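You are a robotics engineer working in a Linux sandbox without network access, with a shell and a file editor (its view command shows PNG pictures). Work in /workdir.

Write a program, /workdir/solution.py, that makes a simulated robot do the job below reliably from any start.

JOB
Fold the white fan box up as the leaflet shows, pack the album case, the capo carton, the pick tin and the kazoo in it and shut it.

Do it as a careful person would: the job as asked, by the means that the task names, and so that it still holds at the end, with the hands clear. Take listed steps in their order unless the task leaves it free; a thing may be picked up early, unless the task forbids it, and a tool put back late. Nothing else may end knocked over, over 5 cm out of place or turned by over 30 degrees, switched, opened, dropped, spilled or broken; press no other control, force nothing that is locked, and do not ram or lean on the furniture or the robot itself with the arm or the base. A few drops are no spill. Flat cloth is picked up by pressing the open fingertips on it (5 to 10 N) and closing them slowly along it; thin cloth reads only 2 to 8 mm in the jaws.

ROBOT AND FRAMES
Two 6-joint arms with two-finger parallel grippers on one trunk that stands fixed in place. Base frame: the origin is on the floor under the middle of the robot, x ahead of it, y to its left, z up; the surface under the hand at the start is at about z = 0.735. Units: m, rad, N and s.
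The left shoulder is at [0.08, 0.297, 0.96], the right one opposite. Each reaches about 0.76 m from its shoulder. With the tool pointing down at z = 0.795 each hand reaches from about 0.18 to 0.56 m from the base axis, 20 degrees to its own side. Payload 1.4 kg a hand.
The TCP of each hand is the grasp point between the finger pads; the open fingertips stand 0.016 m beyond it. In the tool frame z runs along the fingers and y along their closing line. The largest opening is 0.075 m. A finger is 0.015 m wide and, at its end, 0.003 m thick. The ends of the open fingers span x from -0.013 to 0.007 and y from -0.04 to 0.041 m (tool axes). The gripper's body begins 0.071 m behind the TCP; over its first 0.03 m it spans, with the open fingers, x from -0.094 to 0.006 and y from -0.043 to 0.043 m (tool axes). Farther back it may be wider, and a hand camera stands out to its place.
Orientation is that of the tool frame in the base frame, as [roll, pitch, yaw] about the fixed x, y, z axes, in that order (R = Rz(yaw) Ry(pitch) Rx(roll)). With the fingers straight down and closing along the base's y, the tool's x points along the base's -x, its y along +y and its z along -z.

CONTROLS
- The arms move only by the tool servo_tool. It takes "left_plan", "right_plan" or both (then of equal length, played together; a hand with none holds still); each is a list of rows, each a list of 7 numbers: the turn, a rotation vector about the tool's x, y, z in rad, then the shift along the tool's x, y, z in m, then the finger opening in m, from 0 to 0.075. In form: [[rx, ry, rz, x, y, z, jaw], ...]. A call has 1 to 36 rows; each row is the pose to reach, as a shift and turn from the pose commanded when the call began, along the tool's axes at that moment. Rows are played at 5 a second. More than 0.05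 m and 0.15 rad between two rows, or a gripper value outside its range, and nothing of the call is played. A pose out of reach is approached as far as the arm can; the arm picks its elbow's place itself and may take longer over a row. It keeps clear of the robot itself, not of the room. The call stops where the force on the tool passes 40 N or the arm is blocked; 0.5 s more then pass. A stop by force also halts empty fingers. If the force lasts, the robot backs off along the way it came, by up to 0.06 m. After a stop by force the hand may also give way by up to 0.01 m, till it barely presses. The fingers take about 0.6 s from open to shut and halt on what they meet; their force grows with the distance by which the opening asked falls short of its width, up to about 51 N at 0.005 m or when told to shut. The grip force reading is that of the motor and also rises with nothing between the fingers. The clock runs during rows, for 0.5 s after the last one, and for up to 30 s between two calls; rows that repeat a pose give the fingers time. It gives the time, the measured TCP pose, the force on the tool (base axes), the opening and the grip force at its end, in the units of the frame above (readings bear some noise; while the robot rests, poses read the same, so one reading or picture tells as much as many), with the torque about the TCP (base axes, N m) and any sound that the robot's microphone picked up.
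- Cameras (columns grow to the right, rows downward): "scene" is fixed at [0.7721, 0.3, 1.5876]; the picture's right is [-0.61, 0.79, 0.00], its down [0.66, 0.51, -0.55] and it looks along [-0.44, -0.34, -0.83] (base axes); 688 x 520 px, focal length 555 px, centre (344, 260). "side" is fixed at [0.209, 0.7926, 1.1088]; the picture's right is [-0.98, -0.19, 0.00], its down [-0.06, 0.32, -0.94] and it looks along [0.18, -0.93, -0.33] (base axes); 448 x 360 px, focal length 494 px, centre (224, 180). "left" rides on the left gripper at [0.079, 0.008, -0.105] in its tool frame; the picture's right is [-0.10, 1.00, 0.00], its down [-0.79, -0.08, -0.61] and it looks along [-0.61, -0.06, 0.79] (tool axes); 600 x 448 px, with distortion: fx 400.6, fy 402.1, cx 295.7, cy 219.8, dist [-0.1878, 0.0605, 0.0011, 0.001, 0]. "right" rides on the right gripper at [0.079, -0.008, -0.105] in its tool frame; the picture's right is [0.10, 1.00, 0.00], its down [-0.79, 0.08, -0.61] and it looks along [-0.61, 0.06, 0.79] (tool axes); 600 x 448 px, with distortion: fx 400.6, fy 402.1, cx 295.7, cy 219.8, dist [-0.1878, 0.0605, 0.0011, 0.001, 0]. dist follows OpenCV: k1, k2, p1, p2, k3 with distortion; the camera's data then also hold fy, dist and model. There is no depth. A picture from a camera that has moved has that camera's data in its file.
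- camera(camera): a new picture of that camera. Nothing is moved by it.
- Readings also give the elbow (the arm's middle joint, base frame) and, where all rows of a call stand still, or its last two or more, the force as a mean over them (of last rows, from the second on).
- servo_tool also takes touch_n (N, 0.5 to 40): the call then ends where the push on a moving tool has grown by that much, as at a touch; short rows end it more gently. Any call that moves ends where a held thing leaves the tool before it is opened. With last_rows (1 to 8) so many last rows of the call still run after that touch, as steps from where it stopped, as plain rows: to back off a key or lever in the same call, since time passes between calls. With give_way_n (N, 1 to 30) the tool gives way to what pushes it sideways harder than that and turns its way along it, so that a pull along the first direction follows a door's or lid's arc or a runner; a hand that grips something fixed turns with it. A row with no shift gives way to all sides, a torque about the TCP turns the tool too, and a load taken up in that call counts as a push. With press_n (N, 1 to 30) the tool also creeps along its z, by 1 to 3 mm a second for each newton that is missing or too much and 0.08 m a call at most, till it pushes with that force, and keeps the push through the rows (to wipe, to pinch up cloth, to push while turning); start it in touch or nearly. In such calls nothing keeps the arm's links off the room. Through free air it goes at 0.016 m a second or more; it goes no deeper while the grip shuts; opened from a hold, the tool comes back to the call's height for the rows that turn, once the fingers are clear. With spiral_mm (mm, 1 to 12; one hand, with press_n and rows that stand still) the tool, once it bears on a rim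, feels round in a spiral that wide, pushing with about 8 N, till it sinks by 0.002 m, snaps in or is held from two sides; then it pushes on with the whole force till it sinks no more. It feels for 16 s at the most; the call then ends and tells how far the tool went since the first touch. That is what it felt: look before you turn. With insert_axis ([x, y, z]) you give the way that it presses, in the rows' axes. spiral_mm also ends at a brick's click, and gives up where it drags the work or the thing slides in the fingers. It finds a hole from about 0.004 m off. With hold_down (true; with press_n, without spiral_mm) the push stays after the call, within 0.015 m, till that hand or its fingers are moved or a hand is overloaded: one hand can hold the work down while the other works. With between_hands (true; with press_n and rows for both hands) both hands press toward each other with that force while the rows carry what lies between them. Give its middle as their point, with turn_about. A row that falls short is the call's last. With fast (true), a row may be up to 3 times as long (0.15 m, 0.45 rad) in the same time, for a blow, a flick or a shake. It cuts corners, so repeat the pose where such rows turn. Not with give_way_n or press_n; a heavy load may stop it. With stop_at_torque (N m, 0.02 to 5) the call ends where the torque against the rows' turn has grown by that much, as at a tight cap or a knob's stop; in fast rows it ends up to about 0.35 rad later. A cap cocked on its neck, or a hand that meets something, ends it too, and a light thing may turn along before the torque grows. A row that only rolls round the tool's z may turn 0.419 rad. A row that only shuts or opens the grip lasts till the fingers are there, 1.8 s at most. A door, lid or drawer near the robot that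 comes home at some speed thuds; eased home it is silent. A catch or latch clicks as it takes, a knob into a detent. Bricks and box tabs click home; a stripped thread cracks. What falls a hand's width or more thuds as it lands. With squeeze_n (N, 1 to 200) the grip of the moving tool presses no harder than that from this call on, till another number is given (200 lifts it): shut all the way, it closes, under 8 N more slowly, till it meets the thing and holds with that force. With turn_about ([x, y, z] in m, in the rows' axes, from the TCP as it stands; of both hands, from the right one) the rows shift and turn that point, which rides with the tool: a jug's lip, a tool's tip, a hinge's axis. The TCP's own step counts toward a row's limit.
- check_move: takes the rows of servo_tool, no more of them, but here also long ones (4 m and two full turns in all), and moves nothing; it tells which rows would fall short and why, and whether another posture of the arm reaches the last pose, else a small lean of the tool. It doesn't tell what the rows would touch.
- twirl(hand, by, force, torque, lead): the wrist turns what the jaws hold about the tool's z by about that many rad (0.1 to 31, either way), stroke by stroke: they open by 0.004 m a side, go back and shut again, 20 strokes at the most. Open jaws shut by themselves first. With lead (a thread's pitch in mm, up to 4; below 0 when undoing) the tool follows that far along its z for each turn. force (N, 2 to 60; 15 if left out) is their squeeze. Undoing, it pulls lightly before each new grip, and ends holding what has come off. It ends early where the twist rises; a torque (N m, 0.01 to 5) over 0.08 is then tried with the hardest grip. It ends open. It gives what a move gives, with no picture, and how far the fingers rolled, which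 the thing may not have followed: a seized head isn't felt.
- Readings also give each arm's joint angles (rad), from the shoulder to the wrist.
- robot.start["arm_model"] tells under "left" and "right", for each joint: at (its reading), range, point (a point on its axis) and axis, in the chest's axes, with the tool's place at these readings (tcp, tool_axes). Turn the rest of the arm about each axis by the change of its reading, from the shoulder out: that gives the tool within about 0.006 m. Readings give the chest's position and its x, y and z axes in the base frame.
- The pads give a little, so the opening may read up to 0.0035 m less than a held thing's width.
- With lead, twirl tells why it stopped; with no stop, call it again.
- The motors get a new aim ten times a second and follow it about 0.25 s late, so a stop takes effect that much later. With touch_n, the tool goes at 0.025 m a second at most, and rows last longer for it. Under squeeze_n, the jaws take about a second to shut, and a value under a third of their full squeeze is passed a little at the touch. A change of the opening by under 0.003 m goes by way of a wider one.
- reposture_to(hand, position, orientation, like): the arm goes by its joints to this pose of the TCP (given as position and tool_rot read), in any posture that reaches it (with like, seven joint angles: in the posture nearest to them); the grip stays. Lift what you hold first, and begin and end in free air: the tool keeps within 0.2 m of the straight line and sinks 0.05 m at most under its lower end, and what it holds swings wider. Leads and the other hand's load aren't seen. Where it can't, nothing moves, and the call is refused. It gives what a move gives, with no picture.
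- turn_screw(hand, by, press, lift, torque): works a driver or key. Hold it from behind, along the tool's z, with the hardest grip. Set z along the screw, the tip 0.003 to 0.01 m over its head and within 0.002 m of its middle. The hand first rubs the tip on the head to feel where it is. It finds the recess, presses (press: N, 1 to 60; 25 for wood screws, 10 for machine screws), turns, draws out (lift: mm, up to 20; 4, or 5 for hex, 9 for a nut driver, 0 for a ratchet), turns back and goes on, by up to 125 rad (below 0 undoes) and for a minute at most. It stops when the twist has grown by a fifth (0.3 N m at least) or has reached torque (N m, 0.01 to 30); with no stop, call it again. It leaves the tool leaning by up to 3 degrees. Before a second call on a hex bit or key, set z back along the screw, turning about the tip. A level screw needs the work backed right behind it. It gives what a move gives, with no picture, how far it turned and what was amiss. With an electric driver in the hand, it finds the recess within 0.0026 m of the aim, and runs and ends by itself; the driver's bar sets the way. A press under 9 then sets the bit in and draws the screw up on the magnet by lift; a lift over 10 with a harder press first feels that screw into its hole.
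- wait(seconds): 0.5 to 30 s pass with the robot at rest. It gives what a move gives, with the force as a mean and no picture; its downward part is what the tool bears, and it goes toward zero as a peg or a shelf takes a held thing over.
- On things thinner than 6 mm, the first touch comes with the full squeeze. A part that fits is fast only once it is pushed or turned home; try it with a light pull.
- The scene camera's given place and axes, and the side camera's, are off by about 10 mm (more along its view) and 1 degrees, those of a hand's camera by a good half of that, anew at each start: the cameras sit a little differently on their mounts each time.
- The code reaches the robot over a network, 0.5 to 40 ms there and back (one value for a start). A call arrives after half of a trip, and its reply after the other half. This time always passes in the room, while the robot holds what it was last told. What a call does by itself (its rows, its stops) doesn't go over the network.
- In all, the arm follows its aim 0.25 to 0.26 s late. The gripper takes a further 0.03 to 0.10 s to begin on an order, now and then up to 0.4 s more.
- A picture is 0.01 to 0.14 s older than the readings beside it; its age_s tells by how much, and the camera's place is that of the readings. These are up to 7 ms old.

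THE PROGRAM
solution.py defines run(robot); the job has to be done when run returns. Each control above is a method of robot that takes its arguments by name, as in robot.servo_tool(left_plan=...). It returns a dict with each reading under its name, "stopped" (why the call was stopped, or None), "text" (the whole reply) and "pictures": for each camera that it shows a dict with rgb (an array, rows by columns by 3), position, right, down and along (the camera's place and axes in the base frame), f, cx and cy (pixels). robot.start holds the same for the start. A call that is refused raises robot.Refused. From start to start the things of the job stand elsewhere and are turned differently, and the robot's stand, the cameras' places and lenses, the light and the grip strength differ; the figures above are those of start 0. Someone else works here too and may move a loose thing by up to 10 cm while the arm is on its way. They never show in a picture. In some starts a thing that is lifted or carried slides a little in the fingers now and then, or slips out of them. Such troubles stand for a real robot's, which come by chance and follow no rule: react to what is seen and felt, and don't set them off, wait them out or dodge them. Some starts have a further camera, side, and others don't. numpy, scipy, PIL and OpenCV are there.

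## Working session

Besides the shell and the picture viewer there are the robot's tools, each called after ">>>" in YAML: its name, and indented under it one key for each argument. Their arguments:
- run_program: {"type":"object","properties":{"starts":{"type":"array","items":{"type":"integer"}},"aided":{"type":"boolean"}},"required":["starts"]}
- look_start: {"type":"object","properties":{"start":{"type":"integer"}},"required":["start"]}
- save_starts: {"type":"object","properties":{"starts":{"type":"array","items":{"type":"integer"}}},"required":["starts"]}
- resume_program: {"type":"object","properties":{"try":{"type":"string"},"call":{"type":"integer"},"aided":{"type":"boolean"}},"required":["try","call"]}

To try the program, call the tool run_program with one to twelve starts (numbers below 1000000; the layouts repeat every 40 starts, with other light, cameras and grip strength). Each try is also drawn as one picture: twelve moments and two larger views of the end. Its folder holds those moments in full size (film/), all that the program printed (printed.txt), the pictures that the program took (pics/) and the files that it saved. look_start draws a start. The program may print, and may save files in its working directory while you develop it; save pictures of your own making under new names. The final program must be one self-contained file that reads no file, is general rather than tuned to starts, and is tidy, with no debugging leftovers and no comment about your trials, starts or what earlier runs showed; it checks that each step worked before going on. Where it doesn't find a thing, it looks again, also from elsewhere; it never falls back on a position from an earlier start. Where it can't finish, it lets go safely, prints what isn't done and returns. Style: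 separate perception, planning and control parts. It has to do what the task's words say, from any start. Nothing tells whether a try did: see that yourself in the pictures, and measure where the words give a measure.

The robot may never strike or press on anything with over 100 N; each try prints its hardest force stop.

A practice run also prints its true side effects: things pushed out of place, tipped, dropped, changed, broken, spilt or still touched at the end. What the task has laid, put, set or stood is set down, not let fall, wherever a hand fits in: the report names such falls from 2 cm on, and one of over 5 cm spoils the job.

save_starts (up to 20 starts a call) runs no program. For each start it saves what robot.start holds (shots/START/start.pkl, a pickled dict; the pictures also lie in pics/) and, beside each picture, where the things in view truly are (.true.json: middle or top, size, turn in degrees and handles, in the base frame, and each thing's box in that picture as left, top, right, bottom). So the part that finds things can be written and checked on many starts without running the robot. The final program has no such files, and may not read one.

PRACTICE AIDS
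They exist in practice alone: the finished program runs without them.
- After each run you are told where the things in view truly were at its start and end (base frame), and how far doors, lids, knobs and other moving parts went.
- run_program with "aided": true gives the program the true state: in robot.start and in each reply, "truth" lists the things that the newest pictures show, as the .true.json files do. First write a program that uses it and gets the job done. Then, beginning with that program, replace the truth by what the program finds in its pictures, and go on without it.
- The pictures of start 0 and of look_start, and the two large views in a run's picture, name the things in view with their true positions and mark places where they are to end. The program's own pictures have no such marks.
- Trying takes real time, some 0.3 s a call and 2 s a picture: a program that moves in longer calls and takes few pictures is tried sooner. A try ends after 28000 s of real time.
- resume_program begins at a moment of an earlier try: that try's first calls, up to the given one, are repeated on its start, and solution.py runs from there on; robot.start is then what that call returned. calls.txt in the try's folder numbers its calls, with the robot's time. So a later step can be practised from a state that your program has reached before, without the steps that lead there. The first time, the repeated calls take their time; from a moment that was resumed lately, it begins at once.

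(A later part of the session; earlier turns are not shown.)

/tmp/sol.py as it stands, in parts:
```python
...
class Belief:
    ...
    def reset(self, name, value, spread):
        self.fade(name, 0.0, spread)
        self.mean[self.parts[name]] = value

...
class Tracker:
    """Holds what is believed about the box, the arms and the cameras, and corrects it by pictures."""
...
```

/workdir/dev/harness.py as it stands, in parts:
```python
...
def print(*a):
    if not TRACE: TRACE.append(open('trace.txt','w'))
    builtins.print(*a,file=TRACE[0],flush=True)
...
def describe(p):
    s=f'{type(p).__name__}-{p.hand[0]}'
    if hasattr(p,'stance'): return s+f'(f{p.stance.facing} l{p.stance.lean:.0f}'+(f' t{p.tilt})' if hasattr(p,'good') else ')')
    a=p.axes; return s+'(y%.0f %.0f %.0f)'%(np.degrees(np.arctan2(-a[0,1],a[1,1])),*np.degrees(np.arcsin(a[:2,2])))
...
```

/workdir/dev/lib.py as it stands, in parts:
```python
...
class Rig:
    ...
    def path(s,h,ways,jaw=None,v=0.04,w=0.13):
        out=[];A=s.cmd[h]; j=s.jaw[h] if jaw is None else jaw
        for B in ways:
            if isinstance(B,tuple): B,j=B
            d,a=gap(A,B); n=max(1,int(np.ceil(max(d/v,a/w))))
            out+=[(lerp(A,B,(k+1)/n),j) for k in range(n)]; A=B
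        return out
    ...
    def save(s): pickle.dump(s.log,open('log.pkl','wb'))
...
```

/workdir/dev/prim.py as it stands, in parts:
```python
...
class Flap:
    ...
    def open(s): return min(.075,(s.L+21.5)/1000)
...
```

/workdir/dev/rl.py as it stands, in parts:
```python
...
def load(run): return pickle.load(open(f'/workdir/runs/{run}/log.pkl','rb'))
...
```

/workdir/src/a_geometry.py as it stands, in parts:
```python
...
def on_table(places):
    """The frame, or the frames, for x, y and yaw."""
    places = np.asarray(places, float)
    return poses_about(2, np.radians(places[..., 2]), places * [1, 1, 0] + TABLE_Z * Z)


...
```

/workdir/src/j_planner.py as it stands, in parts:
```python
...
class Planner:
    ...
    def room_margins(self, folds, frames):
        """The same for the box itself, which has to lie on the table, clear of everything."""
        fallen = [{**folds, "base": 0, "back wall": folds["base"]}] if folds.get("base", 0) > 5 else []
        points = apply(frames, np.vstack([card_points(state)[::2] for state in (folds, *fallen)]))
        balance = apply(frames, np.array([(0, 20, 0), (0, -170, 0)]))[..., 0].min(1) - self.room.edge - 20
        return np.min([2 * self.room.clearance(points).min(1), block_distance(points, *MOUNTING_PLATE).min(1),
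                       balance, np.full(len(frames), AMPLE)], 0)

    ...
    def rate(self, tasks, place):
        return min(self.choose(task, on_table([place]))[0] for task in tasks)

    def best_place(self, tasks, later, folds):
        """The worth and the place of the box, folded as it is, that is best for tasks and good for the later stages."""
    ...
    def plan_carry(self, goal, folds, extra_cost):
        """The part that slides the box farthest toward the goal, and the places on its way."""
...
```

View /workdir/runs/106_start59/film.png

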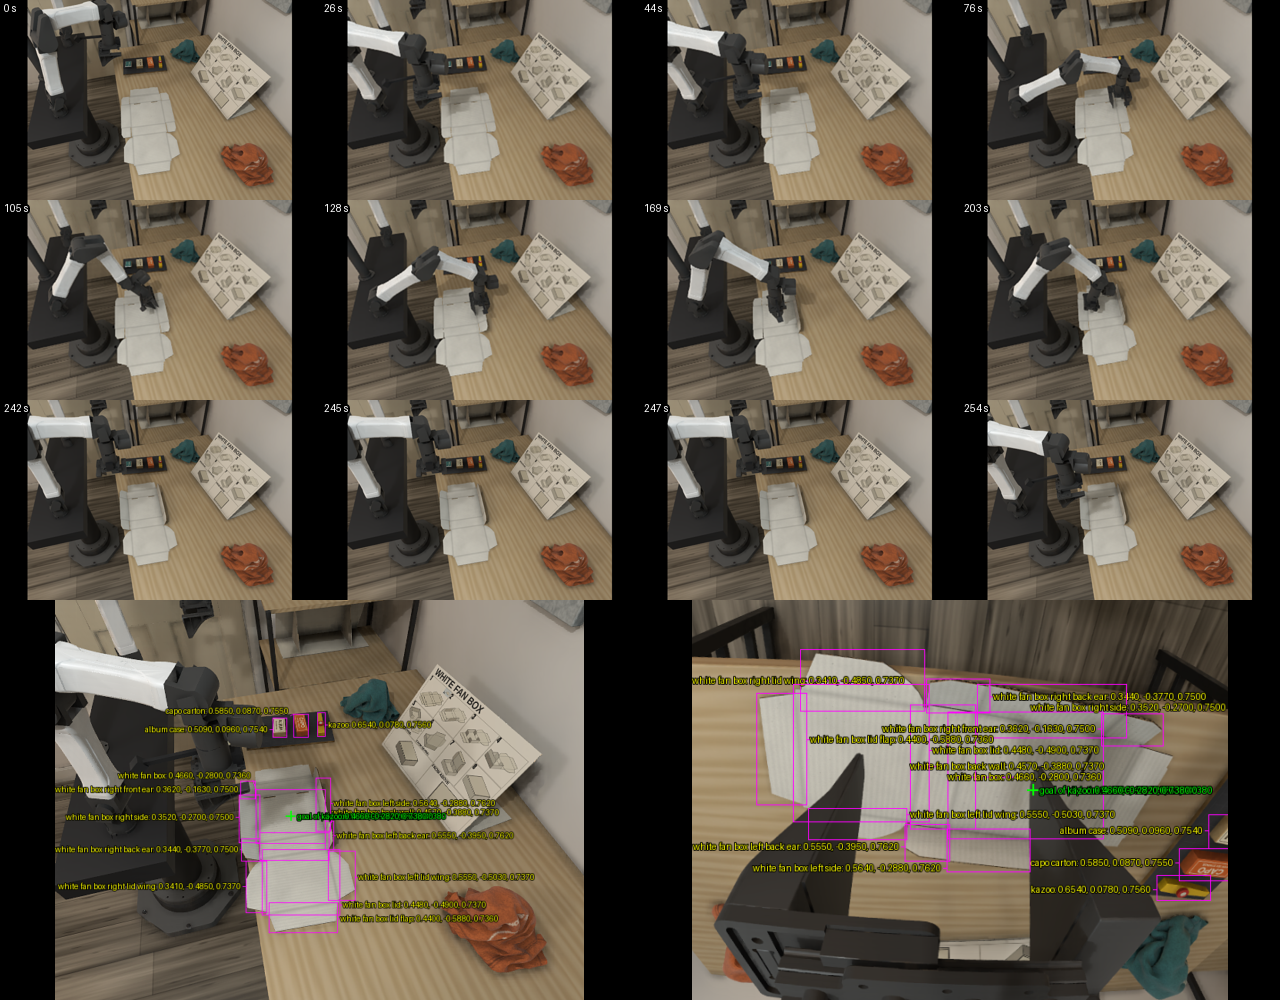

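```bash
cd /workdir; cat dev/t_again.py; ls -d runs/*start19* ; ls runs/10*_start19/ 2>/dev/null | head -50; cat dev/harness.py
```

```text
import sys,pickle; sys.path[:0]=['/workdir/src','/workdir/dev']; sys.dont_write_bytecode=True
from o_job import *
from harness import describe
st=pickle.load(open('/workdir/runs/104_start33/back_wall.pkl','rb'))
T=Tracker(); T.__dict__.update(st['tracker']); P=Planner(T); P.room=st['room']
for ear,task in P.sweeping_again.items():
    for place in ([416,-116,22],[400,-150,0],[390,-200,-20]):
        w,parts=P.choose(task,on_table([place])); print(ear,place,round(float(w),1),[describe(p) for p in parts],[getattr(p,'spot',None) for p in parts])
    T.belief['box'][:]=[416,-116,22]
    print(P.best_place([task],[],T.folds))
runs/059_start19
runs/097_start19
runs/101_start19
album_case.pkl
back_wall.pkl
calls.txt
capo_carton.pkl
contents.pkl
far_back_ear.pkl
far_front_ear.pkl
far_wall.pkl
far_wing.pkl
film
film.png
flap.pkl
front_wall.pkl
inner_wall.pkl
kazoo.pkl
lid.pkl
log.pkl
near_back_ear.pkl
near_front_ear.pkl
near_wall.pkl
near_wing.pkl
pick_tin.pkl
pics
printed.txt
solution.py
src
trace.txt
tray.pkl
wall_top.pkl
"""development wrapper: logging, truth comparison, checkpoints"""
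import sys,pickle,time,traceback,types,os,shutil,glob
import numpy as np
np.set_printoptions(precision=1,suppress=True,linewidth=200)
TN={'far wall':'left side','near wall':'right side','far front ear':'left front ear','far back ear':'left back ear','near front ear':'right front ear','near back ear':'right back ear','far wing':'left lid wing','near wing':'right lid wing','flap':'lid flap','front wall':'front wall','wall top':'wall top','inner wall':'inner wall','back wall':'back wall','lid':'lid'}
SH={'far wall':'FS','near wall':'NS','far front ear':'ffe','far back ear':'fbe','near front ear':'nfe','near back ear':'nbe','far wing':'fw','near wing':'nw','flap':'F','front wall':'FW','wall top':'WT','inner wall':'IW','back wall':'BW','lid':'L','base':'T'}
def truth_state(th):
    b=th.get('white fan box')
    if not b: return None,{}
    yaw=(b['yaw'])%360-180; t=b.get('tilt',0); f={n:th['white fan box '+m]['now'] for n,m in TN.items() if 'now' in th.get('white fan box '+m,{})}
    f['base']=t if t>3 else 0
    if 'back wall' in f: f['back wall']-=f['base']
    back=81.5*(1-np.cos(np.radians(f['base'])))
    return np.array([b['centre'][0]*1e3-np.sin(np.radians(yaw))*back,b['centre'][1]*1e3+np.cos(np.radians(yaw))*back,yaw]),f
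import builtins
TRACE=[]
def print(*a):
    if not TRACE: TRACE.append(open('trace.txt','w'))
    builtins.print(*a,file=TRACE[0],flush=True)
class Proxy:
    def __init__(s,robot): s.r=robot; s.start=robot.start; s.Refused=robot.Refused; s.n=0; s.th={}; s.calls=[]; s.note(robot.start)
    def note(s,r): s.th.update({t['name']:t for t in r.get('truth',[])}); s.now={t['name'] for t in r.get('truth',[])}
    def __getattr__(s,name):
        def call(**k):
            r=getattr(s.r,name)(**k); s.n+=1; s.note(r)
            fr=[f'{f.name}:{f.lineno}' for f in traceback.extract_stack()[:-1] if f.filename.endswith(('m_fold.py','n_pack.py','o_job.py'))][-1:]
            s.calls.append(dict(n=s.n,name=name,at=fr,r={a:b for a,b in r.items() if a not in('pictures','truth')},truth=truth_state(s.th),aim={h:s.job.rig.aimed(h).tool for h in('left','right')} if hasattr(s,'job') and 'job' in s.__dict__ else None,box=s.job.tracker.box if 'job' in s.__dict__ else None,belief=s.job.tracker.belief.mean.copy() if 'job' in s.__dict__ else None))
            for l in r.get('text','').split('\n'):
                if l.startswith(('stopped','heard')) or 'out of reach' in l: print(f'  [{s.n}]',fr,l[:150])
            return r
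        return call
def launch(robot,resume=None,until=None,cheat=False,hook=None,verbose=0,patience=99,calls=9999):
    os.makedirs('src',exist_ok=True)
    for f in glob.glob('/workdir/src/*.py'): shutil.copy(f,'src')
    sys.path.insert(0,os.path.abspath('src')); sys.dont_write_bytecode=True
    import o_job as J
    P=Proxy(robot); looks=[]
    if resume:
        st=pickle.load(open(resume,'rb')); P.start=dict(robot.start,**st['readings']); P.start['pictures']={c:None for c in st['cams']}; P.n=st['n']; P.th=st['th']
    job=J.Job(P); P.job=job
    if resume:
        job.tracker.__dict__.update(st['tracker']); job.rig.arms=st['arms']; job.planner.room=st['room']; job.planner.maps=st['maps'] if st.get('ver')==VER() else {}
        job.list_steps_order=st['order']; job.planner.stages={n:job.planner.stages[n] for n in (*[o for o in st['order'] if o in job.planner.stages],*job.planner.stages)}
        keep=dict(job.planner.stages); al={s[0]:s for s in job.list_steps()}; job.planner.stages=keep; job.steps=[al[n] for n in al if n not in st['done']]
        for k,v in st.get('extra',{}).items(): setattr(job,k,v)
    done=list(st['done']) if resume else []
    T=job.tracker; correct=T.correct
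    def logged(views,doubts=()):
        before=pickle.dumps(T.__dict__ and {k:v for k,v in T.__dict__.items() if not callable(v)}); ok=correct(views,doubts); tb,tf=truth_state(P.th)
        looks.append(dict(n=P.n,tracker=before,views=[(v.camera,v.src) for v in views],doubts=doubts,truth=(tb,tf),ok=ok,th=dict(P.th)))
        f=T.folds; last=logged.__dict__.setdefault('last',{}); ch=[n for n in f if abs(f[n]-last.get(n,0))>4 or (n in tf and abs(f[n]-tf[n])>4 and abs(f[n]-tf[n]-last.get('e'+n,0))>2)]
        for n in ch: last[n]=f[n]; last['e'+n]=f[n]-tf.get(n,f[n])
        e=T.belief['box']-tb if tb is not None else np.zeros(3); jump=np.abs(e-last.get('e',np.zeros(3)))*[1,1,2]; last['e']=e
        if ch or not ok or jump.max()>3 or verbose: print(f" [{P.n}] {'+'.join(v.camera[0]+v.camera[1]*(v.camera[0]=='s') for v in views)} {'' if ok else 'LOST '}box {T.belief['box'].round().astype(int)} e{e}",' '.join(f"{SH[n]}={f[n]:.0f}"+(f"/{tf[n]:.0f}" if n in tf else '') for n in ch))
        if cheat and tb is not None:
            for n in tf:
                if abs(f[n]-tf[n])>9: T.belief.reset(n,tf[n],3); print('   cheat',n)
        return ok
    T.correct=logged
    def view(camera):
        pic=P.camera(camera=camera)['pictures'][camera]; v=J.View(camera,pic,job.rig.readings); import cv2
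        v.src=({k:(cv2.imencode('.png',np.asarray(x))[1] if k=='rgb' else x) for k,x in pic.items()},{k:x for k,x in job.rig.readings.items() if k not in('pictures','truth')}); return v
    job.rig.view=view
    insist=job.insist
    def step(name,skill,tries):
        pickle.dump(dict(tracker={k:v for k,v in T.__dict__.items() if not callable(v)},arms=job.rig.arms,room=job.planner.room,maps=job.planner.maps,ver=VER(),order=list(job.planner.stages),done=list(done),n=P.n,th=P.th,cams=job.fixed_cameras,readings={k:x for k,x in job.rig.readings.items() if k not in('pictures','truth')},extra={k:getattr(job,k) for k in('goods','handled','settled','released') if hasattr(job,k)}),open(name.replace(' ','_')+'.pkl','wb'))
        if name==until: raise SystemExit
        print(f'{name} @{P.n} t{job.rig.readings.get("time",0):.0f}')
        def tried(n):
            count.append(1)
            if len(count)>patience+{'wall':8,'wing':10,'flap':8}.get(n.split()[-1],0)*(n not in('front wall','back wall','inner wall')) or P.n>calls: print('impatient'); raise SystemExit
            try: return skill(n)
            except J.Interrupted as e: print('  interrupted:',str(e)[:60]); raise
        count=[]
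        insist(name,tried,tries); done.append(name)
    job.insist=step
    carry=job.carry
    def carried(goal): print('  carry to',goal); return carry(goal)
    job.carry=carried
    gr=job.get_ready
    def ready(task):
        parts=gr(task); d=' '.join(describe(p) for p in parts)
        if d!=ready.__dict__.get('d'): print('  ',d)
        ready.d=d; return parts
    job.get_ready=ready
    ng=job.note_good
    def noted(good,view,middle,span):
        s=ng(good,view,middle,span); t=P.th.get(good.name); o=''
        if s and t: o=f" e{np.r_[s.frame[:2,3]-np.array(t['centre'][:2])*1e3,J.wrap(J.place_of(s.frame)[2]-t['yaw']-90,180)].round().astype(int)}"
        tb=truth_state(P.th)[0]
        if t and tb is not None:
            q=J.apply(J.inverse(J.on_table(tb)),np.array(t['centre'])*1e3)
            if np.abs(q[:2]).max()<100: o+=f" inbox{np.r_[q,J.wrap(t['yaw']+90-tb[2]+45,180)-45].round().astype(int)} tilt{t.get('tilt')}"
        looks.append(dict(n=P.n,good=good.name,tracker=pickle.dumps({k:v for k,v in T.__dict__.items() if not callable(v)}),views=[(view.camera,view.src)],middle=middle,span=span,th=dict(P.th)))
        if verbose or not s or 'inbox' in o or (t and np.abs(s.frame[:2,3]-np.array(t['centre'][:2])*1e3).max()>12): print(f" [{P.n}] {view.camera[0]} {good.name[:4]} "+(f"{s.score:.2f}"+o if s else 'unseen'+o))
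        return s
    job.note_good=noted
    ph=job.planner.plan_handling
    def planned(good,frame):
        parts=ph(good,frame); print('  ',' '.join(describe(p)[8:] for p in parts)); return parts
    job.planner.plan_handling=planned
    if hook: hook(job,J,P)
    try: job.work(); job.clear_hands(); print('DONE')
    except SystemExit: pass
    except Exception as e: m=('EXC',repr(e),[f'{f.name}:{f.lineno}' for f in traceback.extract_tb(e.__traceback__)][2:]); print(*m); builtins.print(*m)
    finally: pickle.dump(dict(looks=looks,calls=P.calls),open('log.pkl','wb')); print('end @',P.n)
def describe(p):
    s=f'{type(p).__name__}-{p.hand[0]}'
    if hasattr(p,'stance'): return s+f'(f{p.stance.facing} l{p.stance.lean:.0f}'+(f' t{p.tilt})' if hasattr(p,'good') else ')')
    a=p.axes; return s+'(y%.0f %.0f %.0f)'%(np.degrees(np.arctan2(-a[0,1],a[1,1])),*np.degrees(np.arcsin(a[:2,2])))
def VER():
    import hashlib; return hashlib.md5(b''.join(open(f'/workdir/src/{n}.py','rb').read() for n in('i_styles','j_planner'))).hexdigest()
```

```bash
cd /workdir; head -30 runs/101_start19/trace.txt; cat > dev/t_59.py <<'E'
import sys,pickle,time; sys.path[:0]=['/workdir/src','/workdir/dev']; sys.dont_write_bytecode=True
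from o_job import *
from harness import describe
st=pickle.load(open('/workdir/runs/101_start19/near_wall.pkl','rb'))
T=Tracker(); T.__dict__.update(st['tracker']); P=Planner(T); P.room=st['room']
print('edge',P.room.edge, T.folds)
T.belief.reset('near wall',31.6,2); T.belief.reset('far wall',76,2)
names=list(P.stages); later=[P.stages[n] for n in names[2:7]]
for place in ([466,-280,-5],[460,-280,-5],[455,-280,-5],[450,-280,-5],[475,-280,-5]):
    T.belief['box'][:]=place
    tasks=P.stages['near wall'][1:]
    w=P.rate(tasks,place); b,g=P.best_place(tasks,later,T.folds)
    part,pl=P.plan_carry(g,T.folds,lambda p:0)
    print(place,round(w,1),round(b,1),g,part and describe(part),None if pl is None else pl[-1], 'room',P.room_margins(T.folds,on_table([place])))
E
python dev/t_59.py; cat src/f_room.py
```

```text
 [3] sc box [ 470 -335   -7] e[-0.7 -9.8 -0. ] 
 [5] r box [ 467 -328   -7] e[-4. -3.  0.] 
far wall @25 t45
  carry to [ 420. -320.  -10.]
 [27] r box [ 458 -327   -7] e[-13.3  -2.3  -0.2] 
   Lifter-r(f1 l0)
 [40] r box [ 425 -321   -7] e[-12.8  -0.7  -0.8] FS=8/9
 [44] r box [ 419 -321   -6] e[-12.1  -1.   -1.2] FS=12/12
 [48] r box [ 413 -321   -5] e[-12.6   0.   -1.5] FS=24/24
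 [52] r box [ 409 -321   -5] e[-13.4   0.1  -0.8] FS=35/35
   Bender-r(f1 l0)
 [60] r box [ 407 -323   -4] e[-13.7  -1.4  -1.3] FS=76/77
near wall @60 t166
  carry to [ 420. -295.  -10.]
   Lifter-r(f-1 l0)
 [75] r box [ 419 -305   -4] e[-15.   -1.8  -0.4] NS=12/13
  [77] ['lift_further:68'] stopped in row 13 (right hand): the force on the tool passed its limit at 40 N (the readings are from after the stop); the commanded pose is now the m
  interrupted: stopped in row 13 (right hand): the force on the tool passed
   Lifter-r(f1 l0)
 [88] r box [ 430 -303   -5] e[-13.3   1.7  -0. ] NS=23/22
  carry to [ 420. -295.  -10.]
 [92] r box [ 433 -304   -5] e[-13.4   2.1  -0.2] NS=32/32
  carry to [ 420. -295.  -10.]
   Bender-r(f1 l-10)
 [107] r box [ 426 -297   -5] e[-14.5   2.1  -1.1] NS=77/77
near back ear @107 t278
   Sweeper-r(y-90 12 0) Presser-l(y-2 5 -35)
 [119] r+l box [ 427 -299   -5] e[-14.1  -0.4  -1.1] NS=72/71 nbe=82/82
far back ear @119 t305
   Sweeper-r(y-44 12 0) Presser-l(y-2 5 -35)
edge 325.0 {'base': -0.0076874103898519446, 'front wall': -0.031771473627107354, 'wall top': -0.001179419294760015, 'inner wall': 0.0005566045858695034, 'back wall': 0.006600845053514104, 'lid': -0.0016214113662618651, 'flap': -0.003376113714631731, 'far wall': 76.2363888165307, 'far front ear': -0.011588852208959605, 'far back ear': -0.0003678763970495292, 'far wing': 0.006482835139377226, 'near wall': 0.012258758232359857, 'near front ear': 0.021193447824676574, 'near back ear': 0.0007311636219518188, 'near wing': -0.001034503833418026}
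from e_vision import *
# ======================================================================================================================
# Perception: searching the table, and what stands on it
# ======================================================================================================================

BOARD_LOW, BOARD_HIGH = np.array([-150.0, -85.0, 0.0]), np.array([150.0, 85.0, 9.0])
GOODS_ZONE = ((-140, -62, 0), (135, 62, 36))
CELL = 5.0
MAP_X, MAP_Y = np.arange(80, 860, CELL), np.arange(-800, 520, CELL)


def sampled(view, eye, image, free, points):
    """The image's values where points show, and which of them are in sight."""
    local = (points - eye[:3, 3]) @ eye[:3, :3]
    pixels = view.pixels(local)
    seen = view.inside(pixels, 1) & (local[..., 2] > 30)
    columns, rows = np.moveaxis((pixels * seen[..., None] + 0.5).astype(int), -1, 0)
    return image[rows, columns], seen & (free[rows, columns] > 0.5)


def outline_contrast(view, eye, image, free, rim, outwards, places, width):
    """For each place of a thing, how much higher the image is just inside its rim than just outside (-1 to 1)."""
    scores = []
    for frames in np.array_split(on_table(places), 1 + len(places) // 4000):
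        (inner, inner_seen), (outer, outer_seen) = (
            sampled(view, eye, image, free, apply(frames, rim + side * width * outwards)) for side in (-1, 1))
        seen = inner_seen & outer_seen
        scores.append((np.tanh(inner - outer) * seen).sum(1) / (0.6 * seen.sum(1) + 0.4 * len(rim)))
    return np.concatenate(scores)


def search_outline(view, eye, image, free, rim, outwards, middle, spans):
    """The best place (x, y, yaw) of an outline within the spans around a middle, and its contrast."""
    few = slice(None, None, 1 + len(rim) // 70)
    places = middle + grid(*(np.arange(-span, span + 1, step) for span, step in zip(spans, (12, 12, 4))))
    scores = outline_contrast(view, eye, image, free, rim[few], outwards[few], places, 10)
    nearby = grid(np.arange(-9, 10, 3), np.arange(-9, 10, 3), np.arange(-3, 4))
    places = (places[np.argsort(-scores)[:12], None] + nearby).reshape(-1, 3)
    scores = outline_contrast(view, eye, image, free, rim, outwards, places, 4)
    return places[scores.argmax()], scores.max()


def search_box(belief, view, middle, spans):
    """Looks for the box, folded as it is believed to be, as a pale thing on the wood."""
    eye, frame = camera_pose(belief, view), on_table(middle)
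    frames = panel_frames(frame, fold_angles(belief))
    rim, outwards = (np.vstack(values) for values in zip(*(
        (apply(frames[name], points), normals @ frames[name][:3, :3].T)
        for name, (points, normals, _, _) in PANEL_SAMPLES.items())))
    on_outline = ~np.any(card_on_rays(frames, eye[:3, 3], rim + 6 * outwards), 0)
    rim, outwards = within(frame, rim[on_outline][::3]), outwards[on_outline][::3] @ frame[:3, :3]
    colour = cv2.GaussianBlur(view.rgb.astype(np.float32), (0, 0), 1.0)
    paleness = (colour[..., 2] - 0.4 * colour[..., 0]) / (0.2 * np.percentile(colour[..., 2], 95))
    return search_outline(view, eye, paleness, free_pixels(belief, view), rim, outwards, middle, spans)


def search_board(belief, view):
    """Looks for the dark board that the goods lie on."""
    outline = corners(BOARD_LOW[:2], BOARD_HIGH[:2])[[0, 2, 3, 1]]
    rim, outwards, _ = outline_samples(outline, 8.0)
    darkness = -1.5 * np.log(cv2.GaussianBlur(view.rgb[..., 0].astype(np.float32), (0, 0), 1.0) + 20)
    return search_outline(view, camera_pose(belief, view), darkness, free_pixels(belief, view),
                          rim + 5 * Z, outwards, np.array([450, 170, 0]), (200, 230, 24))


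def grown(cells, distance):
    size = 2 * int(distance / CELL) + 1
    return cv2.dilate(cells.astype(np.uint8), np.ones((size, size))) > 0


class Room:
    """The table's near edge, the goods board and a map of the other things that stand on the table."""

    def __init__(self, belief, views, board):
        self.board = on_table(board)
        cells = grid(MAP_X, MAP_Y, [TABLE_Z]).reshape(len(MAP_X), len(MAP_Y), 3)
        blank = np.any([PANELS[name].covers(within(frame, cells)) for name, frame in
                        panel_frames(box_frame(belief), {}).items()], 0)
        known = grown(blank, 15) | (block_distance(within(self.board, cells), BOARD_LOW, BOARD_HIGH) < 35)
        beside_blank = grown(blank, 60) & ~known
        votes, steps, sights = np.zeros(blank.shape), np.zeros(len(MAP_X)), np.zeros(len(MAP_X))
        for view in views:
            colour = np.log(cv2.GaussianBlur(view.rgb.astype(np.float32), (0, 0), 1.2) + 8)
            colour, seen = sampled(view, camera_pose(belief, view), colour, free_pixels(belief, view), cells)
            if min((seen & beside_blank).sum(), (seen & blank).sum()) < 50:
                continue
            warmth = colour[..., 0] - colour[..., 2]
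            wood, card = np.median(warmth[seen & beside_blank]), np.median(warmth[seen & blank])
            seen &= ~known
            votes += np.where(np.abs((warmth - wood) / (wood - card) - 0.25) < 0.55, 1, -1) * seen
            across = seen[3:] & seen[:-3] & (MAP_Y < 400)
            steps[2:-1] += (np.clip(colour[3:, :, 0] - colour[:-3, :, 0], -0.3, 0.3) / 0.3 * across).sum(1)
            sights[2:-1] += across.sum(1)
        # The floor is darker than the table. Where that step doesn't show, the table counts only up to the board.
        board_end = board[0] + BOARD_LOW[0]
        steps = steps / (sights + 20) * (MAP_X < board_end - 20) * (MAP_X > board_end - 100)
        self.edge = MAP_X[steps.argmax()] if steps.max() > 0.25 else board_end - 30
        things = ((votes < 0) & (MAP_X > self.edge + 100)[:, None]).astype(np.uint8)
        things = cv2.morphologyEx(things, cv2.MORPH_CLOSE, np.ones((3, 3)))
        things = cv2.morphologyEx(things, cv2.MORPH_OPEN, np.ones((7, 7)))
        self.distances = CELL * (cv2.distanceTransform(1 - things, cv2.DIST_L2, 3).clip(0, 99)
                                 - cv2.distanceTransform(things, cv2.DIST_L2, 3))

    def thing_distance(self, points):
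        """How far points are from the other things, which are low or lean back."""
        rows = np.clip((points[..., 0] - MAP_X[0]) / CELL + 0.5, 0, len(MAP_X) - 1).astype(int)
        columns = np.clip((points[..., 1] - MAP_Y[0]) / CELL + 0.5, 0, len(MAP_Y) - 1).astype(int)
        return self.distances[rows, columns] + 0.3 * (points[..., 2] - TABLE_Z)

    def is_open(self, points):
        """Whether points are over the table, where none of the other things stands."""
        return (self.thing_distance(points) > 0) & (points[..., 0] > self.edge)

    def clearance(self, points):
        """How far points are from the board, its goods and the other things."""
        local = within(self.board, points)
        return np.minimum.reduce([self.thing_distance(points), block_distance(local, BOARD_LOW, BOARD_HIGH),
                                  block_distance(local, *GOODS_ZONE)])

    def ground(self, point):
        """The height of the board or the table under a point."""
        on_board = (np.abs(apply(inverse(self.board), point)[:2]) < BOARD_HIGH[:2]).all()
        return TABLE_Z + BOARD_HIGH[2] * on_boardTraceback (most recent call last):
  File "/workdir/dev/t_59.py", line 14, in <module>
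    print(place,round(w,1),round(b,1),g,part and describe(part),None if pl is None else pl[-1], 'room',P.room_margins(T.folds,on_table([place])))
                ~~~~~^^^^^
TypeError: type numpy.ndarray doesn't define __round__ method
```

```bash
cd /workdir; sed -i 's/round(w,1),round(b,1)/round(float(w),1),round(float(b),1)/' dev/t_59.py; python dev/t_59.py | tail -5; grep -n "class Lifter" -A140 src/i_styles.py | sed -n 1,150p
```

```text
[466, -280, -5] -22.7 23.0 [ 445. -270.  -20.] Presser-r(y-90 0 0) [ 445. -270.   -5.] room [25.]
[460, -280, -5] -16.3 23.0 [ 445. -270.  -20.] Presser-r(y-90 0 0) [ 445. -270.   -5.] room [25.]
[455, -280, -5] -11.2 23.0 [ 445. -270.  -20.] Presser-r(y-90 0 0) [ 445. -270.   -5.] room [25.]
[450, -280, -5] -6.4 23.0 [ 445. -270.  -20.] None None room [25.]
[475, -280, -5] -33.2 23.0 [ 445. -270.  -20.] Presser-r(y-90 0 0) [ 445. -270.   -5.] room [25.]
80:class Lifter(Folder):
81-    """Lifts a panel a little by the friction of its edge on the outer finger."""
82-    PRESS, PULL, SQUEEZE = 19, 7, 14
83-    GAP = 3.5      # between the outer finger and the edge of a flat panel, when it lands
84-
85-    def land(self, x):
86-        """Sets the outer finger on the table, outside the panel."""
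87-        outer = self.outer(self.opening)
88-        return [self.way(x, 12, -6, outer, (0, 0), stride=22), Way(rows=1), self.way(x, 0, -6, outer, (0, -2), rows=4)]
89-
90-    def standing(self, x, width, tilt, share, pull, **options):
91-        """With the outer finger at x and the inner one, on the card, bearing a share of the weight."""
92-        pushes = [self.push(-pull, -self.PRESS * (1 - share), self.outer(width)),
93-                  self.push(0, -self.PRESS * share, self.inner(width))]
94-        return self.way(x, 0, tilt, self.outer(width), pushes=pushes, **options)
95-
96-    def close_gap(self, x):
97-        """Closes the jaws while both fingers bear weight, so that the outer one meets the edge at the table's level."""
98-        return [self.standing(x, self.opening, -3, 0.35, 2)] + [
99-            self.standing(x - step, self.opening - 3.5 * step, -3, 0.4, 3, jaw=self.opening - 3.5 * step, rows=2)
100-            for step in (1, 2, 3)]
101-
102-    def take_flat_edge(self, x, width):
103-        """Shifts the weight to the inner finger while the jaws squeeze."""
104-        return [self.standing(x, width, tilt, share, pull, jaw=20, rows=2)
105-                for tilt, share, pull in np.linspace((-2.5, 0.6, 4), (-0.5, 1, self.PULL), 3)]
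106-
107-    def swing(self, angle, inner_x, squeeze, loads, gains):
108-        """Tilts the hand about the inner fingertip, so that the outer pad carries the edge up by the gains.
109-
110-        loads are the press and the pull on the box at the beginning and at the end.
111-        """
112-        height, ways = self.reach * sin(angle), []
113-        for gain, (press, pull) in zip(gains, np.linspace(*loads, len(gains) + 1)[1:]):
114-            now = angle + gain
115-            edge = polar(self.reach, now) - [inner_x, 0]
116-            width = np.sqrt(edge @ edge - height ** 2)
117-            tilt = angle_of(*edge) - angle_of(width, height)
118-            normal = squeeze + (pull * cos(tilt) + press * sin(tilt)) / 2
119-            friction = (230 / self.reach * min(1, gain / 8) - normal * sin(now - tilt)) / cos(now - tilt)
120-            on_edge = polar(-normal, tilt) + polar(friction, tilt + 90)
121-            pushes = [self.push(*(-on_edge - [pull, press]), self.inner(width)),
122-                      self.push(*on_edge, self.outer(width) - height * Z)]
123-            ways.append(self.way(inner_x, 2, tilt - 1, self.inner(width), pushes=pushes, jaw=20, rows=1))
124-        return ways
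125-
126-    def first_swing(self, width):
127-        return self.swing(0, self.reach - width, self.SQUEEZE, ((self.PRESS, self.PULL), (18, 4)), range(4, 35, 3))
128-
129-    @staticmethod
130-    def loads(angle):
131-        """Squeeze, press and pull for a panel that is up by this angle already."""
132-        return [np.interp(angle, (5, 20), values) for values in ((11, 8), (17, 12), (5, 1))]
133-
134-    def further_swing(self, angle):
135-        squeeze, press, pull = self.loads(angle)
136-        return self.swing(angle, -4, squeeze, ((press, pull), (12, 1)), range(4, 45, 4))
137-
138-    def let_go(self):
139-        return [self.way(-10, 6, 22, self.inner(self.opening), jaw=self.opening, pushes=[], rows=4), self.hover()]
140-
141-    def preview(self):
142-        return [self.hover(), self.close_gap(self.reach)[0], self.first_swing(self.reach + 13)[-1],
143-                self.further_swing(12)[-1]]
144-
145-
146-class Bender(Folder):
147-    """Stands a raised panel up, pinches it at its crease and bends it over."""
148-
149-    def stand_up(self, angle):
150-        return [self.way(-2, 2, 15, self.inner(self.reach * cos(angle) + 2), (0, -11), rows=4)]
151-
152-    def pinch(self):
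153-        return [self.way(-2, 3, 18, self.tip(), (0, -7), jaw=0, rows=8)]
154-
155-    def pinched(self, tilt, **options):
156-        return self.way(*(polar(6, 90 + tilt) + [0, 1.2]), tilt, self.tip(), **options)
157-
158-    def bend(self):
159-        pushes = [self.push(4, 0, self.tip()), self.push(-4, -4, self.tip() - 40 * Z)]
160-        return [self.pinched(30, force=(0, -4)), self.pinched(47 if "wall" in self.name else 30, pushes=pushes, rows=4)]
161-
162-    def let_go(self):
163-        return [self.pinched(-5, force=(0, -1)), Way(jaw=30, rows=3), self.way(10, 80, -5, self.tip(), pushes=[])]
164-
165-    def preview(self):
166-        return [self.hover(), self.take_raised_edge(35, 11, 1)[-1], replace(self.bend()[-1], jaw=3), self.let_go()[0]]
167-
168-
169-class Overfolder(Folder):
170-    """Presses a standing panel almost flat on its neighbour, so that it springs back to upright."""
171-    PRESS = 20
172-
173-    def __init__(self, name, stance, cost=0.0):
174-        super().__init__(name, stance, cost)
175-        self.stand = -self.reach
176-
177-    def hover(self):
178-        return self.way(self.stand, 70, 0, self.inner(WIDEST), jaw=WIDEST, pushes=[])
179-
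180-    def descend(self):
181-        return [self.way(self.stand, 8, 0, self.inner(WIDEST), stride=20)]
182-
183-    def close_in(self, x):
184-        """Stands the inner finger on the card and brings the outer one up to the panel."""
185-        wide = self.inner(WIDEST)
186-        return [self.way(x, 8, 0, wide, rows=2), self.way(x, 2, 0, wide, (0, -2), rows=2),
187-                self.way(x, 2, 0, wide, (0, -self.PRESS)),
188-                self.way(x, 2, 2, self.inner(2 - self.stand), (0, -self.PRESS), jaw=25, rows=7)]
189-
190-    def step_off(self, x):
191-        return [self.way(x, 8, 0, self.inner(WIDEST), jaw=WIDEST, pushes=[], rows=7, gliding=True)]
192-
193-    def fold_over(self, inner_x):
194-        ways, radius = [], -0.6 * inner_x
195-        for angle in (90, 105, 120, 135, 148, 157, 162):
196-            span = polar(radius, angle) + [1.5 * sin(angle) - inner_x, 0]
197-            width, on_panel = length(span), polar(230 / radius * min(1, (angle - 60) / 50), angle + 90)
198-            pushes = [self.push(*(-on_panel - [0, self.PRESS]), self.inner(width)),
199-                      self.push(*on_panel, self.outer(width))]
200-            ways.append(self.way(inner_x, 2, angle_of(*span), self.inner(width), pushes=pushes, jaw=width,
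201-                                 rows=6 if angle == 90 else 3, gliding=True))
202-        return ways
203-
204-    def let_go(self):
205-        wide = self.inner(WIDEST)
206-        return [self.way(self.stand, 4, 25, wide, jaw=WIDEST, pushes=[], rows=6, gliding=True),
207-                self.way(self.stand, 6, 5, wide), self.hover()]
208-
209-    def preview(self):
210-        return [self.hover(), self.close_in(self.stand)[2], *self.fold_over(self.stand)[::2]]
211-
212-
213-def lowest_tip(axes):
214-    """The point of the shut fingertips that comes down first."""
215-    points = grid((-8, 6), (-4, 4), [TIP_Z])
216-    weights = np.exp(-points @ axes[2] + TIP_Z * axes[2, 2])
217-    return weights @ points / weights.sum()
218-
219-
220-class Presser(Part):
```

```bash
cd /workdir; ls runs/106_start40/film; awk '$2>700' runs/106_start40/calls.txt | awk '{printf "%s:%s:%s ", $1,$2,substr($4,1,3)} END {print ""}' | fold -w 230; ls runs/106_start40/pics | grep scene.png | tr '\n' ' '
```

```text
00_0s.png
01_47s.png
02_98s.png
03_230s.png
04_366s.png
05_558s.png
06_684s.png
07_787s.png
08_883s.png
09_1003s.png
10_1034s.png
11_1117s.png
262:700.4:ser 263:702.4:wai 264:702.5:cam 265:702.5:cam 266:709.2:ser 267:712.0:ser 268:714.0:ser 269:716.5:wai 270:720.3:ser 271:722.3:wai 272:722.4:cam 273:722.4:cam 274:726.2:ser 275:726.2:cam 276:727.6:ser 277:731.5:ser 278:73
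8.1:ser 279:744.6:wai 280:747.8:ser 281:749.8:wai 282:749.9:cam 283:749.9:cam 284:756.0:ser 285:756.0:cam 286:758.3:ser 287:761.0:ser 288:762.8:ser 289:768.0:ser 290:770.1:ser 291:772.2:wai 292:772.2:cam 293:772.3:cam 294:777.6:se
r 295:783.0:ser 296:785.3:ser 297:787.4:wai 298:787.4:cam 299:787.5:cam 300:792.8:ser 301:798.1:ser 302:800.5:ser 303:802.5:wai 304:802.5:cam 305:802.6:cam 306:808.7:ser 307:811.4:ser 308:813.3:ser 309:815.9:wai 310:819.0:ser 311:
821.1:wai 312:821.1:cam 313:821.2:cam 314:825.2:ser 315:829.2:ser 316:829.2:cam 317:834.7:ser 318:834.7:cam 319:834.8:cam 320:838.8:ser 321:838.8:cam 322:842.9:ser 323:842.9:cam 324:845.2:ser 325:845.3:cam 326:847.9:ser 327:851.3:
ser 328:857.5:ser 329:857.5:cam 330:859.1:ser 331:861.5:ser 332:865.4:ser 333:865.4:cam 334:869.1:ser 335:869.2:cam 336:871.5:ser 337:871.6:cam 338:874.2:ser 339:877.6:ser 340:883.4:ser 341:883.4:cam 342:885.3:ser 343:887.6:ser 34
4:892.0:ser 345:892.0:cam 346:897.7:ser 347:897.7:cam 348:900.0:ser 349:900.0:cam 350:902.8:ser 351:906.3:ser 352:913.3:ser 353:913.3:cam 354:915.2:ser 355:917.5:ser 356:922.1:ser 357:922.2:cam 358:925.8:ser 359:925.8:cam 360:928.
9:ser 361:929.0:cam 362:931.2:ser 363:931.3:cam 364:933.9:ser 365:937.3:ser 366:943.5:ser 367:943.5:cam 368:945.3:ser 369:947.7:ser 370:951.5:ser 371:951.5:cam 372:954.8:ser 373:954.9:cam 374:958.2:ser 375:961.0:ser 376:961.0:cam 
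377:965.0:ser 378:968.0:ser 379:968.0:cam 380:968.1:cam 381:972.4:ser 382:979.4:ser 383:982.2:ser 384:983.5:ser 385:984.9:ser 386:986.2:ser 387:987.6:ser 388:989.0:ser 389:990.3:ser 390:991.7:ser 391:993.0:ser 392:995.4:ser 393:10
00.0:ser 394:1002.1:ser 395:1002.2:cam 396:1002.2:cam 397:1003.4:cam 398:1003.5:cam 399:1008.1:ser 400:1010.1:ser 401:1010.1:cam 402:1010.2:cam 403:1010.5:cam 404:1010.5:cam 405:1010.6:cam 406:1012.0:ser 407:1013.2:ser 408:1013.2:
cam 409:1013.3:cam 410:1013.5:cam 411:1013.5:cam 412:1013.6:cam 413:1018.1:ser 414:1024.3:ser 415:1028.1:ser 416:1031.9:ser 417:1031.9:cam 418:1032.0:cam 419:1032.0:cam 420:1033.8:cam 421:1033.9:cam 422:1033.9:cam 423:1039.8:ser 4
24:1041.9:ser 425:1042.0:cam 426:1042.0:cam 427:1046.4:ser 428:1052.5:ser 429:1056.5:ser 430:1060.3:ser 431:1060.3:cam 432:1060.3:cam 433:1060.4:cam 434:1066.0:ser 435:1067.6:ser 436:1067.7:cam 437:1067.7:cam 438:1067.9:cam 439:10
68.0:cam 440:1068.0:cam 441:1072.1:ser 442:1075.8:ser 443:1079.2:ser 444:1081.8:ser 445:1081.8:cam 446:1083.2:cam 447:1085.5:rep 448:1085.5:cam 449:1086.8:rep 450:1090.1:ser 451:1093.0:ser 452:1093.1:cam 453:1093.1:cam 454:1097.5:
ser 455:1103.7:ser 456:1107.4:ser 457:1111.2:ser 458:1113.8:ser 459:1116.9:ser 
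000_scene.png 003_scene.png 031_scene.png 230_scene.png 242_scene.png 248_scene.png 256_scene.png 266_scene.png 277_scene.png 288_scene.png 294_scene.png 300_scene.png 308_scene.png 318_scene.png 328_scene.png 334_scene.png 340_scene.png 348_scene.png 354_scene.png 434_scene.png 436_scene.png 442_scene.png 449_scene.png 456_scene.png 459_scene.png 470_scene.png 477_scene.png 484_scene.png 
```

View /workdir/runs/106_start40/film.png

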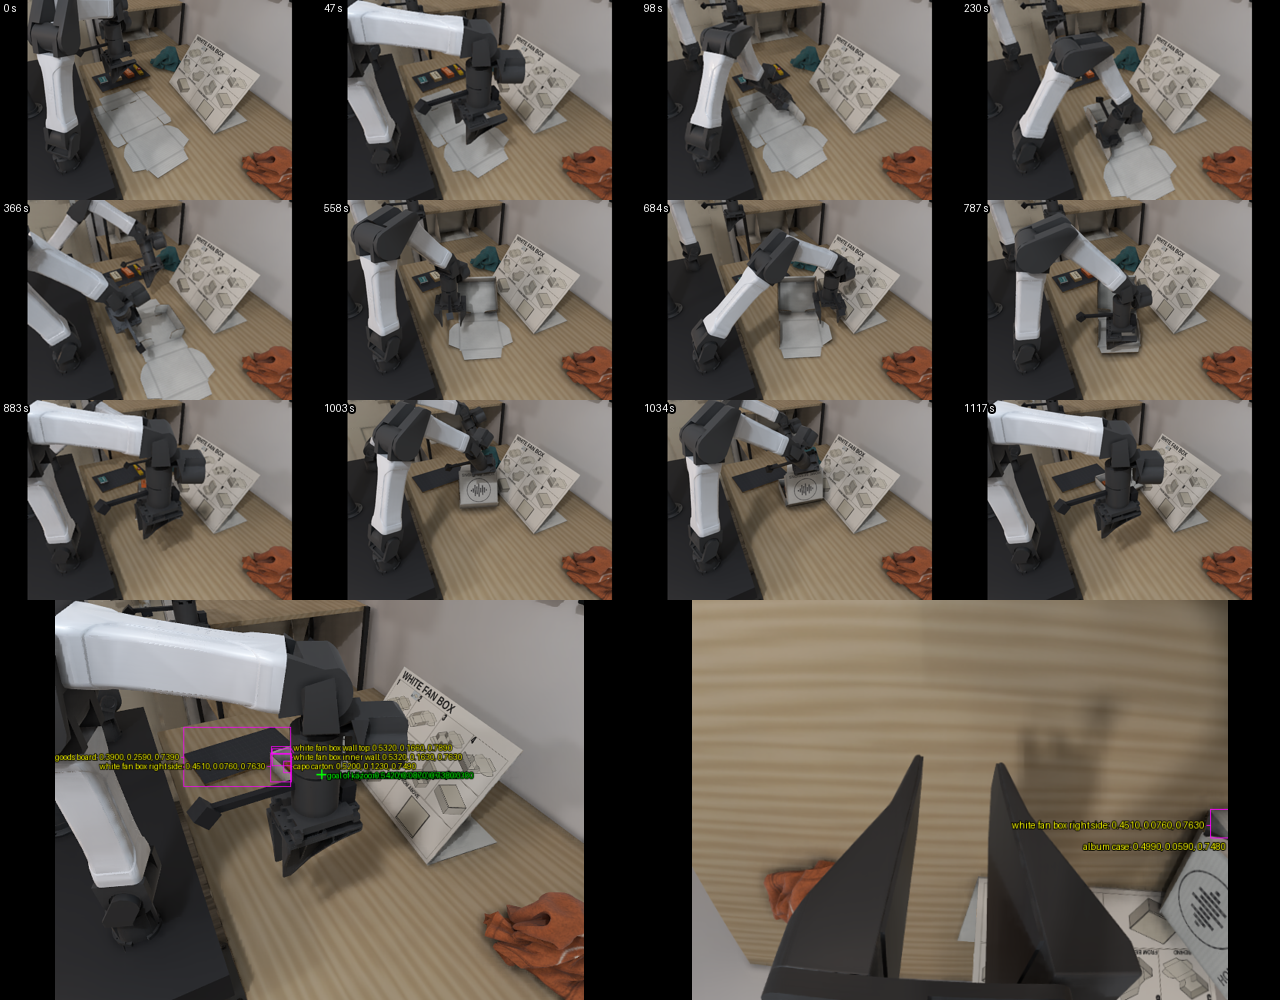

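```bash
cd /workdir; python - <<'E'
from PIL import Image
import glob
fs=['230_scene','242_scene','248_scene','354_scene','434_scene','442_scene']
ims=[Image.open(f'runs/106_start40/pics/{f}.png').crop((180,80,600,440)) for f in fs]
ex=sorted(glob.glob('runs/106_start40/pics/43[0-9]_*.png')); print(ex)
W=Image.new('RGB',(420*3,360*2))
for i,m in enumerate(ims): W.paste(m,(420*(i%3),360*(i//3)))
W.save('/tmp/a.png')
E
awk '$2>360 && $2<570' runs/106_start40/calls.txt | awk '{printf "%s:%s:%s ", $1,$2,substr($4,1,3)} END {print ""}' | fold -w 230
```

```text
['runs/106_start40/pics/434_scene.png', 'runs/106_start40/pics/435_right.png', 'runs/106_start40/pics/436_scene.png', 'runs/106_start40/pics/437_right.png']
123:360.7:ser 124:360.7:cam 125:360.8:cam 126:365.9:ser 127:368.3:ser 128:368.3:cam 129:368.4:cam 130:371.6:ser 131:373.3:ser 132:375.1:ser 133:377.4:ser 134:384.4:ser 135:386.8:ser 136:389.6:ser 137:389.6:cam 138:389.7:cam 139:40
8.6:ser 140:411.1:ser 141:411.2:cam 142:413.8:ser 143:418.0:ser 144:420.1:ser 145:420.2:cam 146:423.1:ser 147:426.2:ser 148:426.3:cam 149:426.3:cam 150:429.1:ser 151:430.4:ser 152:430.4:cam 153:438.6:ser 154:440.8:ser 155:442.1:se
r 156:450.7:wai 157:454.4:ser 158:456.6:ser 159:456.6:cam 160:456.7:cam 161:459.0:ser 162:460.9:ser 163:461.0:cam 164:461.0:cam 165:463.8:ser 166:465.1:ser 167:465.2:cam 168:469.6:ser 169:471.3:ser 170:474.2:ser 171:478.8:ser 172:
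479.9:ser 173:483.4:ser 174:485.2:ser 175:487.5:ser 176:488.5:ser 177:491.1:ser 178:492.8:ser 179:495.0:ser 180:495.0:cam 181:495.1:cam 182:497.7:rep 183:500.2:ser 184:501.0:rep 185:503.8:ser 186:503.8:cam 187:503.8:cam 188:506.2:
ser 189:509.9:ser 190:515.3:ser 191:525.8:wai 192:529.2:ser 193:531.4:ser 194:531.4:cam 195:531.5:cam 196:536.2:ser 197:539.5:ser 198:539.6:cam 199:541.8:ser 200:543.6:ser 201:546.4:ser 202:548.1:ser 203:553.3:ser 204:555.6:ser 20
5:557.7:wai 206:557.7:cam 207:557.8:cam 208:562.7:ser 209:569.2:ser 
```

View /tmp/a.png

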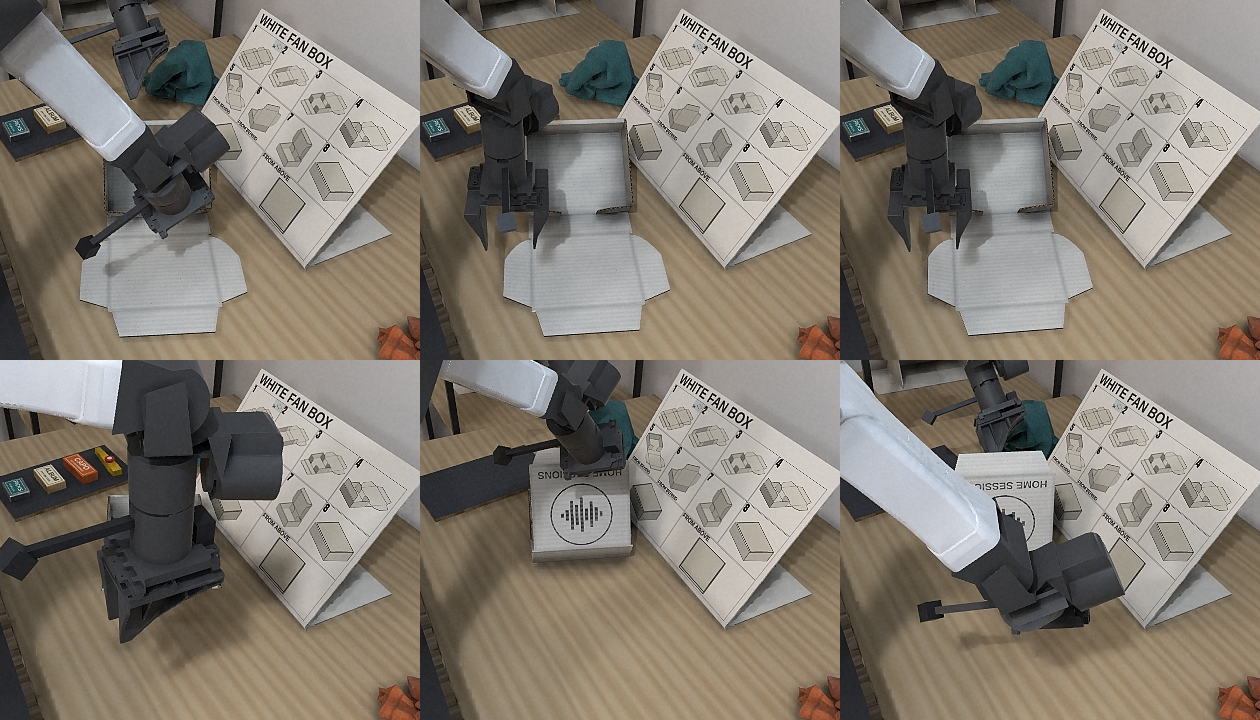

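```bash
cd /workdir; ls runs/106_start40/pics | grep png | tail -42 | tr '\n' ' '; python - <<'E'
from PIL import Image
import glob
fs=['431_left','432_right','435_right','437_right','440_left','441_right']
fs=[f for f in sorted(glob.glob('runs/106_start40/pics/4[1-4][0-9]_*.png')) if 'scene' not in f][-14:]
print(fs)
fs=[f for f in fs if int(f.split('/')[-1][:3])>=419][:6]
ims=[Image.open(f).resize((450,336)) for f in fs]
W=Image.new('RGB',(450*3,336*2))
for i,m in enumerate(ims): W.paste(m,(450*(i%3),336*(i//3)))
W.save('/tmp/a.png'); print(fs)
E
```

```text
401_left.png 405_left.png 409_left.png 411_left.png 414_right.png 417_left.png 418_right.png 434_scene.png 435_right.png 436_scene.png 437_right.png 440_left.png 441_right.png 442_scene.png 443_left.png 444_right.png 447_left.png 448_right.png 449_scene.png 450_left.png 451_right.png 456_scene.png 457_left.png 458_right.png 459_scene.png 460_left.png 461_right.png 464_left.png 465_right.png 470_scene.png 471_left.png 472_right.png 475_left.png 476_right.png 477_scene.png 478_left.png 479_right.png 484_scene.png 485_side.png 487_right.png 491_left.png 492_right.png ['runs/106_start40/pics/411_left.png', 'runs/106_start40/pics/414_right.png', 'runs/106_start40/pics/417_left.png', 'runs/106_start40/pics/418_right.png', 'runs/106_start40/pics/435_right.png', 'runs/106_start40/pics/437_right.png', 'runs/106_start40/pics/440_left.png', 'runs/106_start40/pics/441_right.png', 'runs/106_start40/pics/443_left.png', 'runs/106_start40/pics/444_right.png', 'runs/106_start40/pics/447_left.png', 'runs/106_start40/pics/448_right.png']
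['runs/106_start40/pics/435_right.png', 'runs/106_start40/pics/437_right.png', 'runs/106_start40/pics/440_left.png', 'runs/106_start40/pics/441_right.png', 'runs/106_start40/pics/443_left.png', 'runs/106_start40/pics/444_right.png']
```

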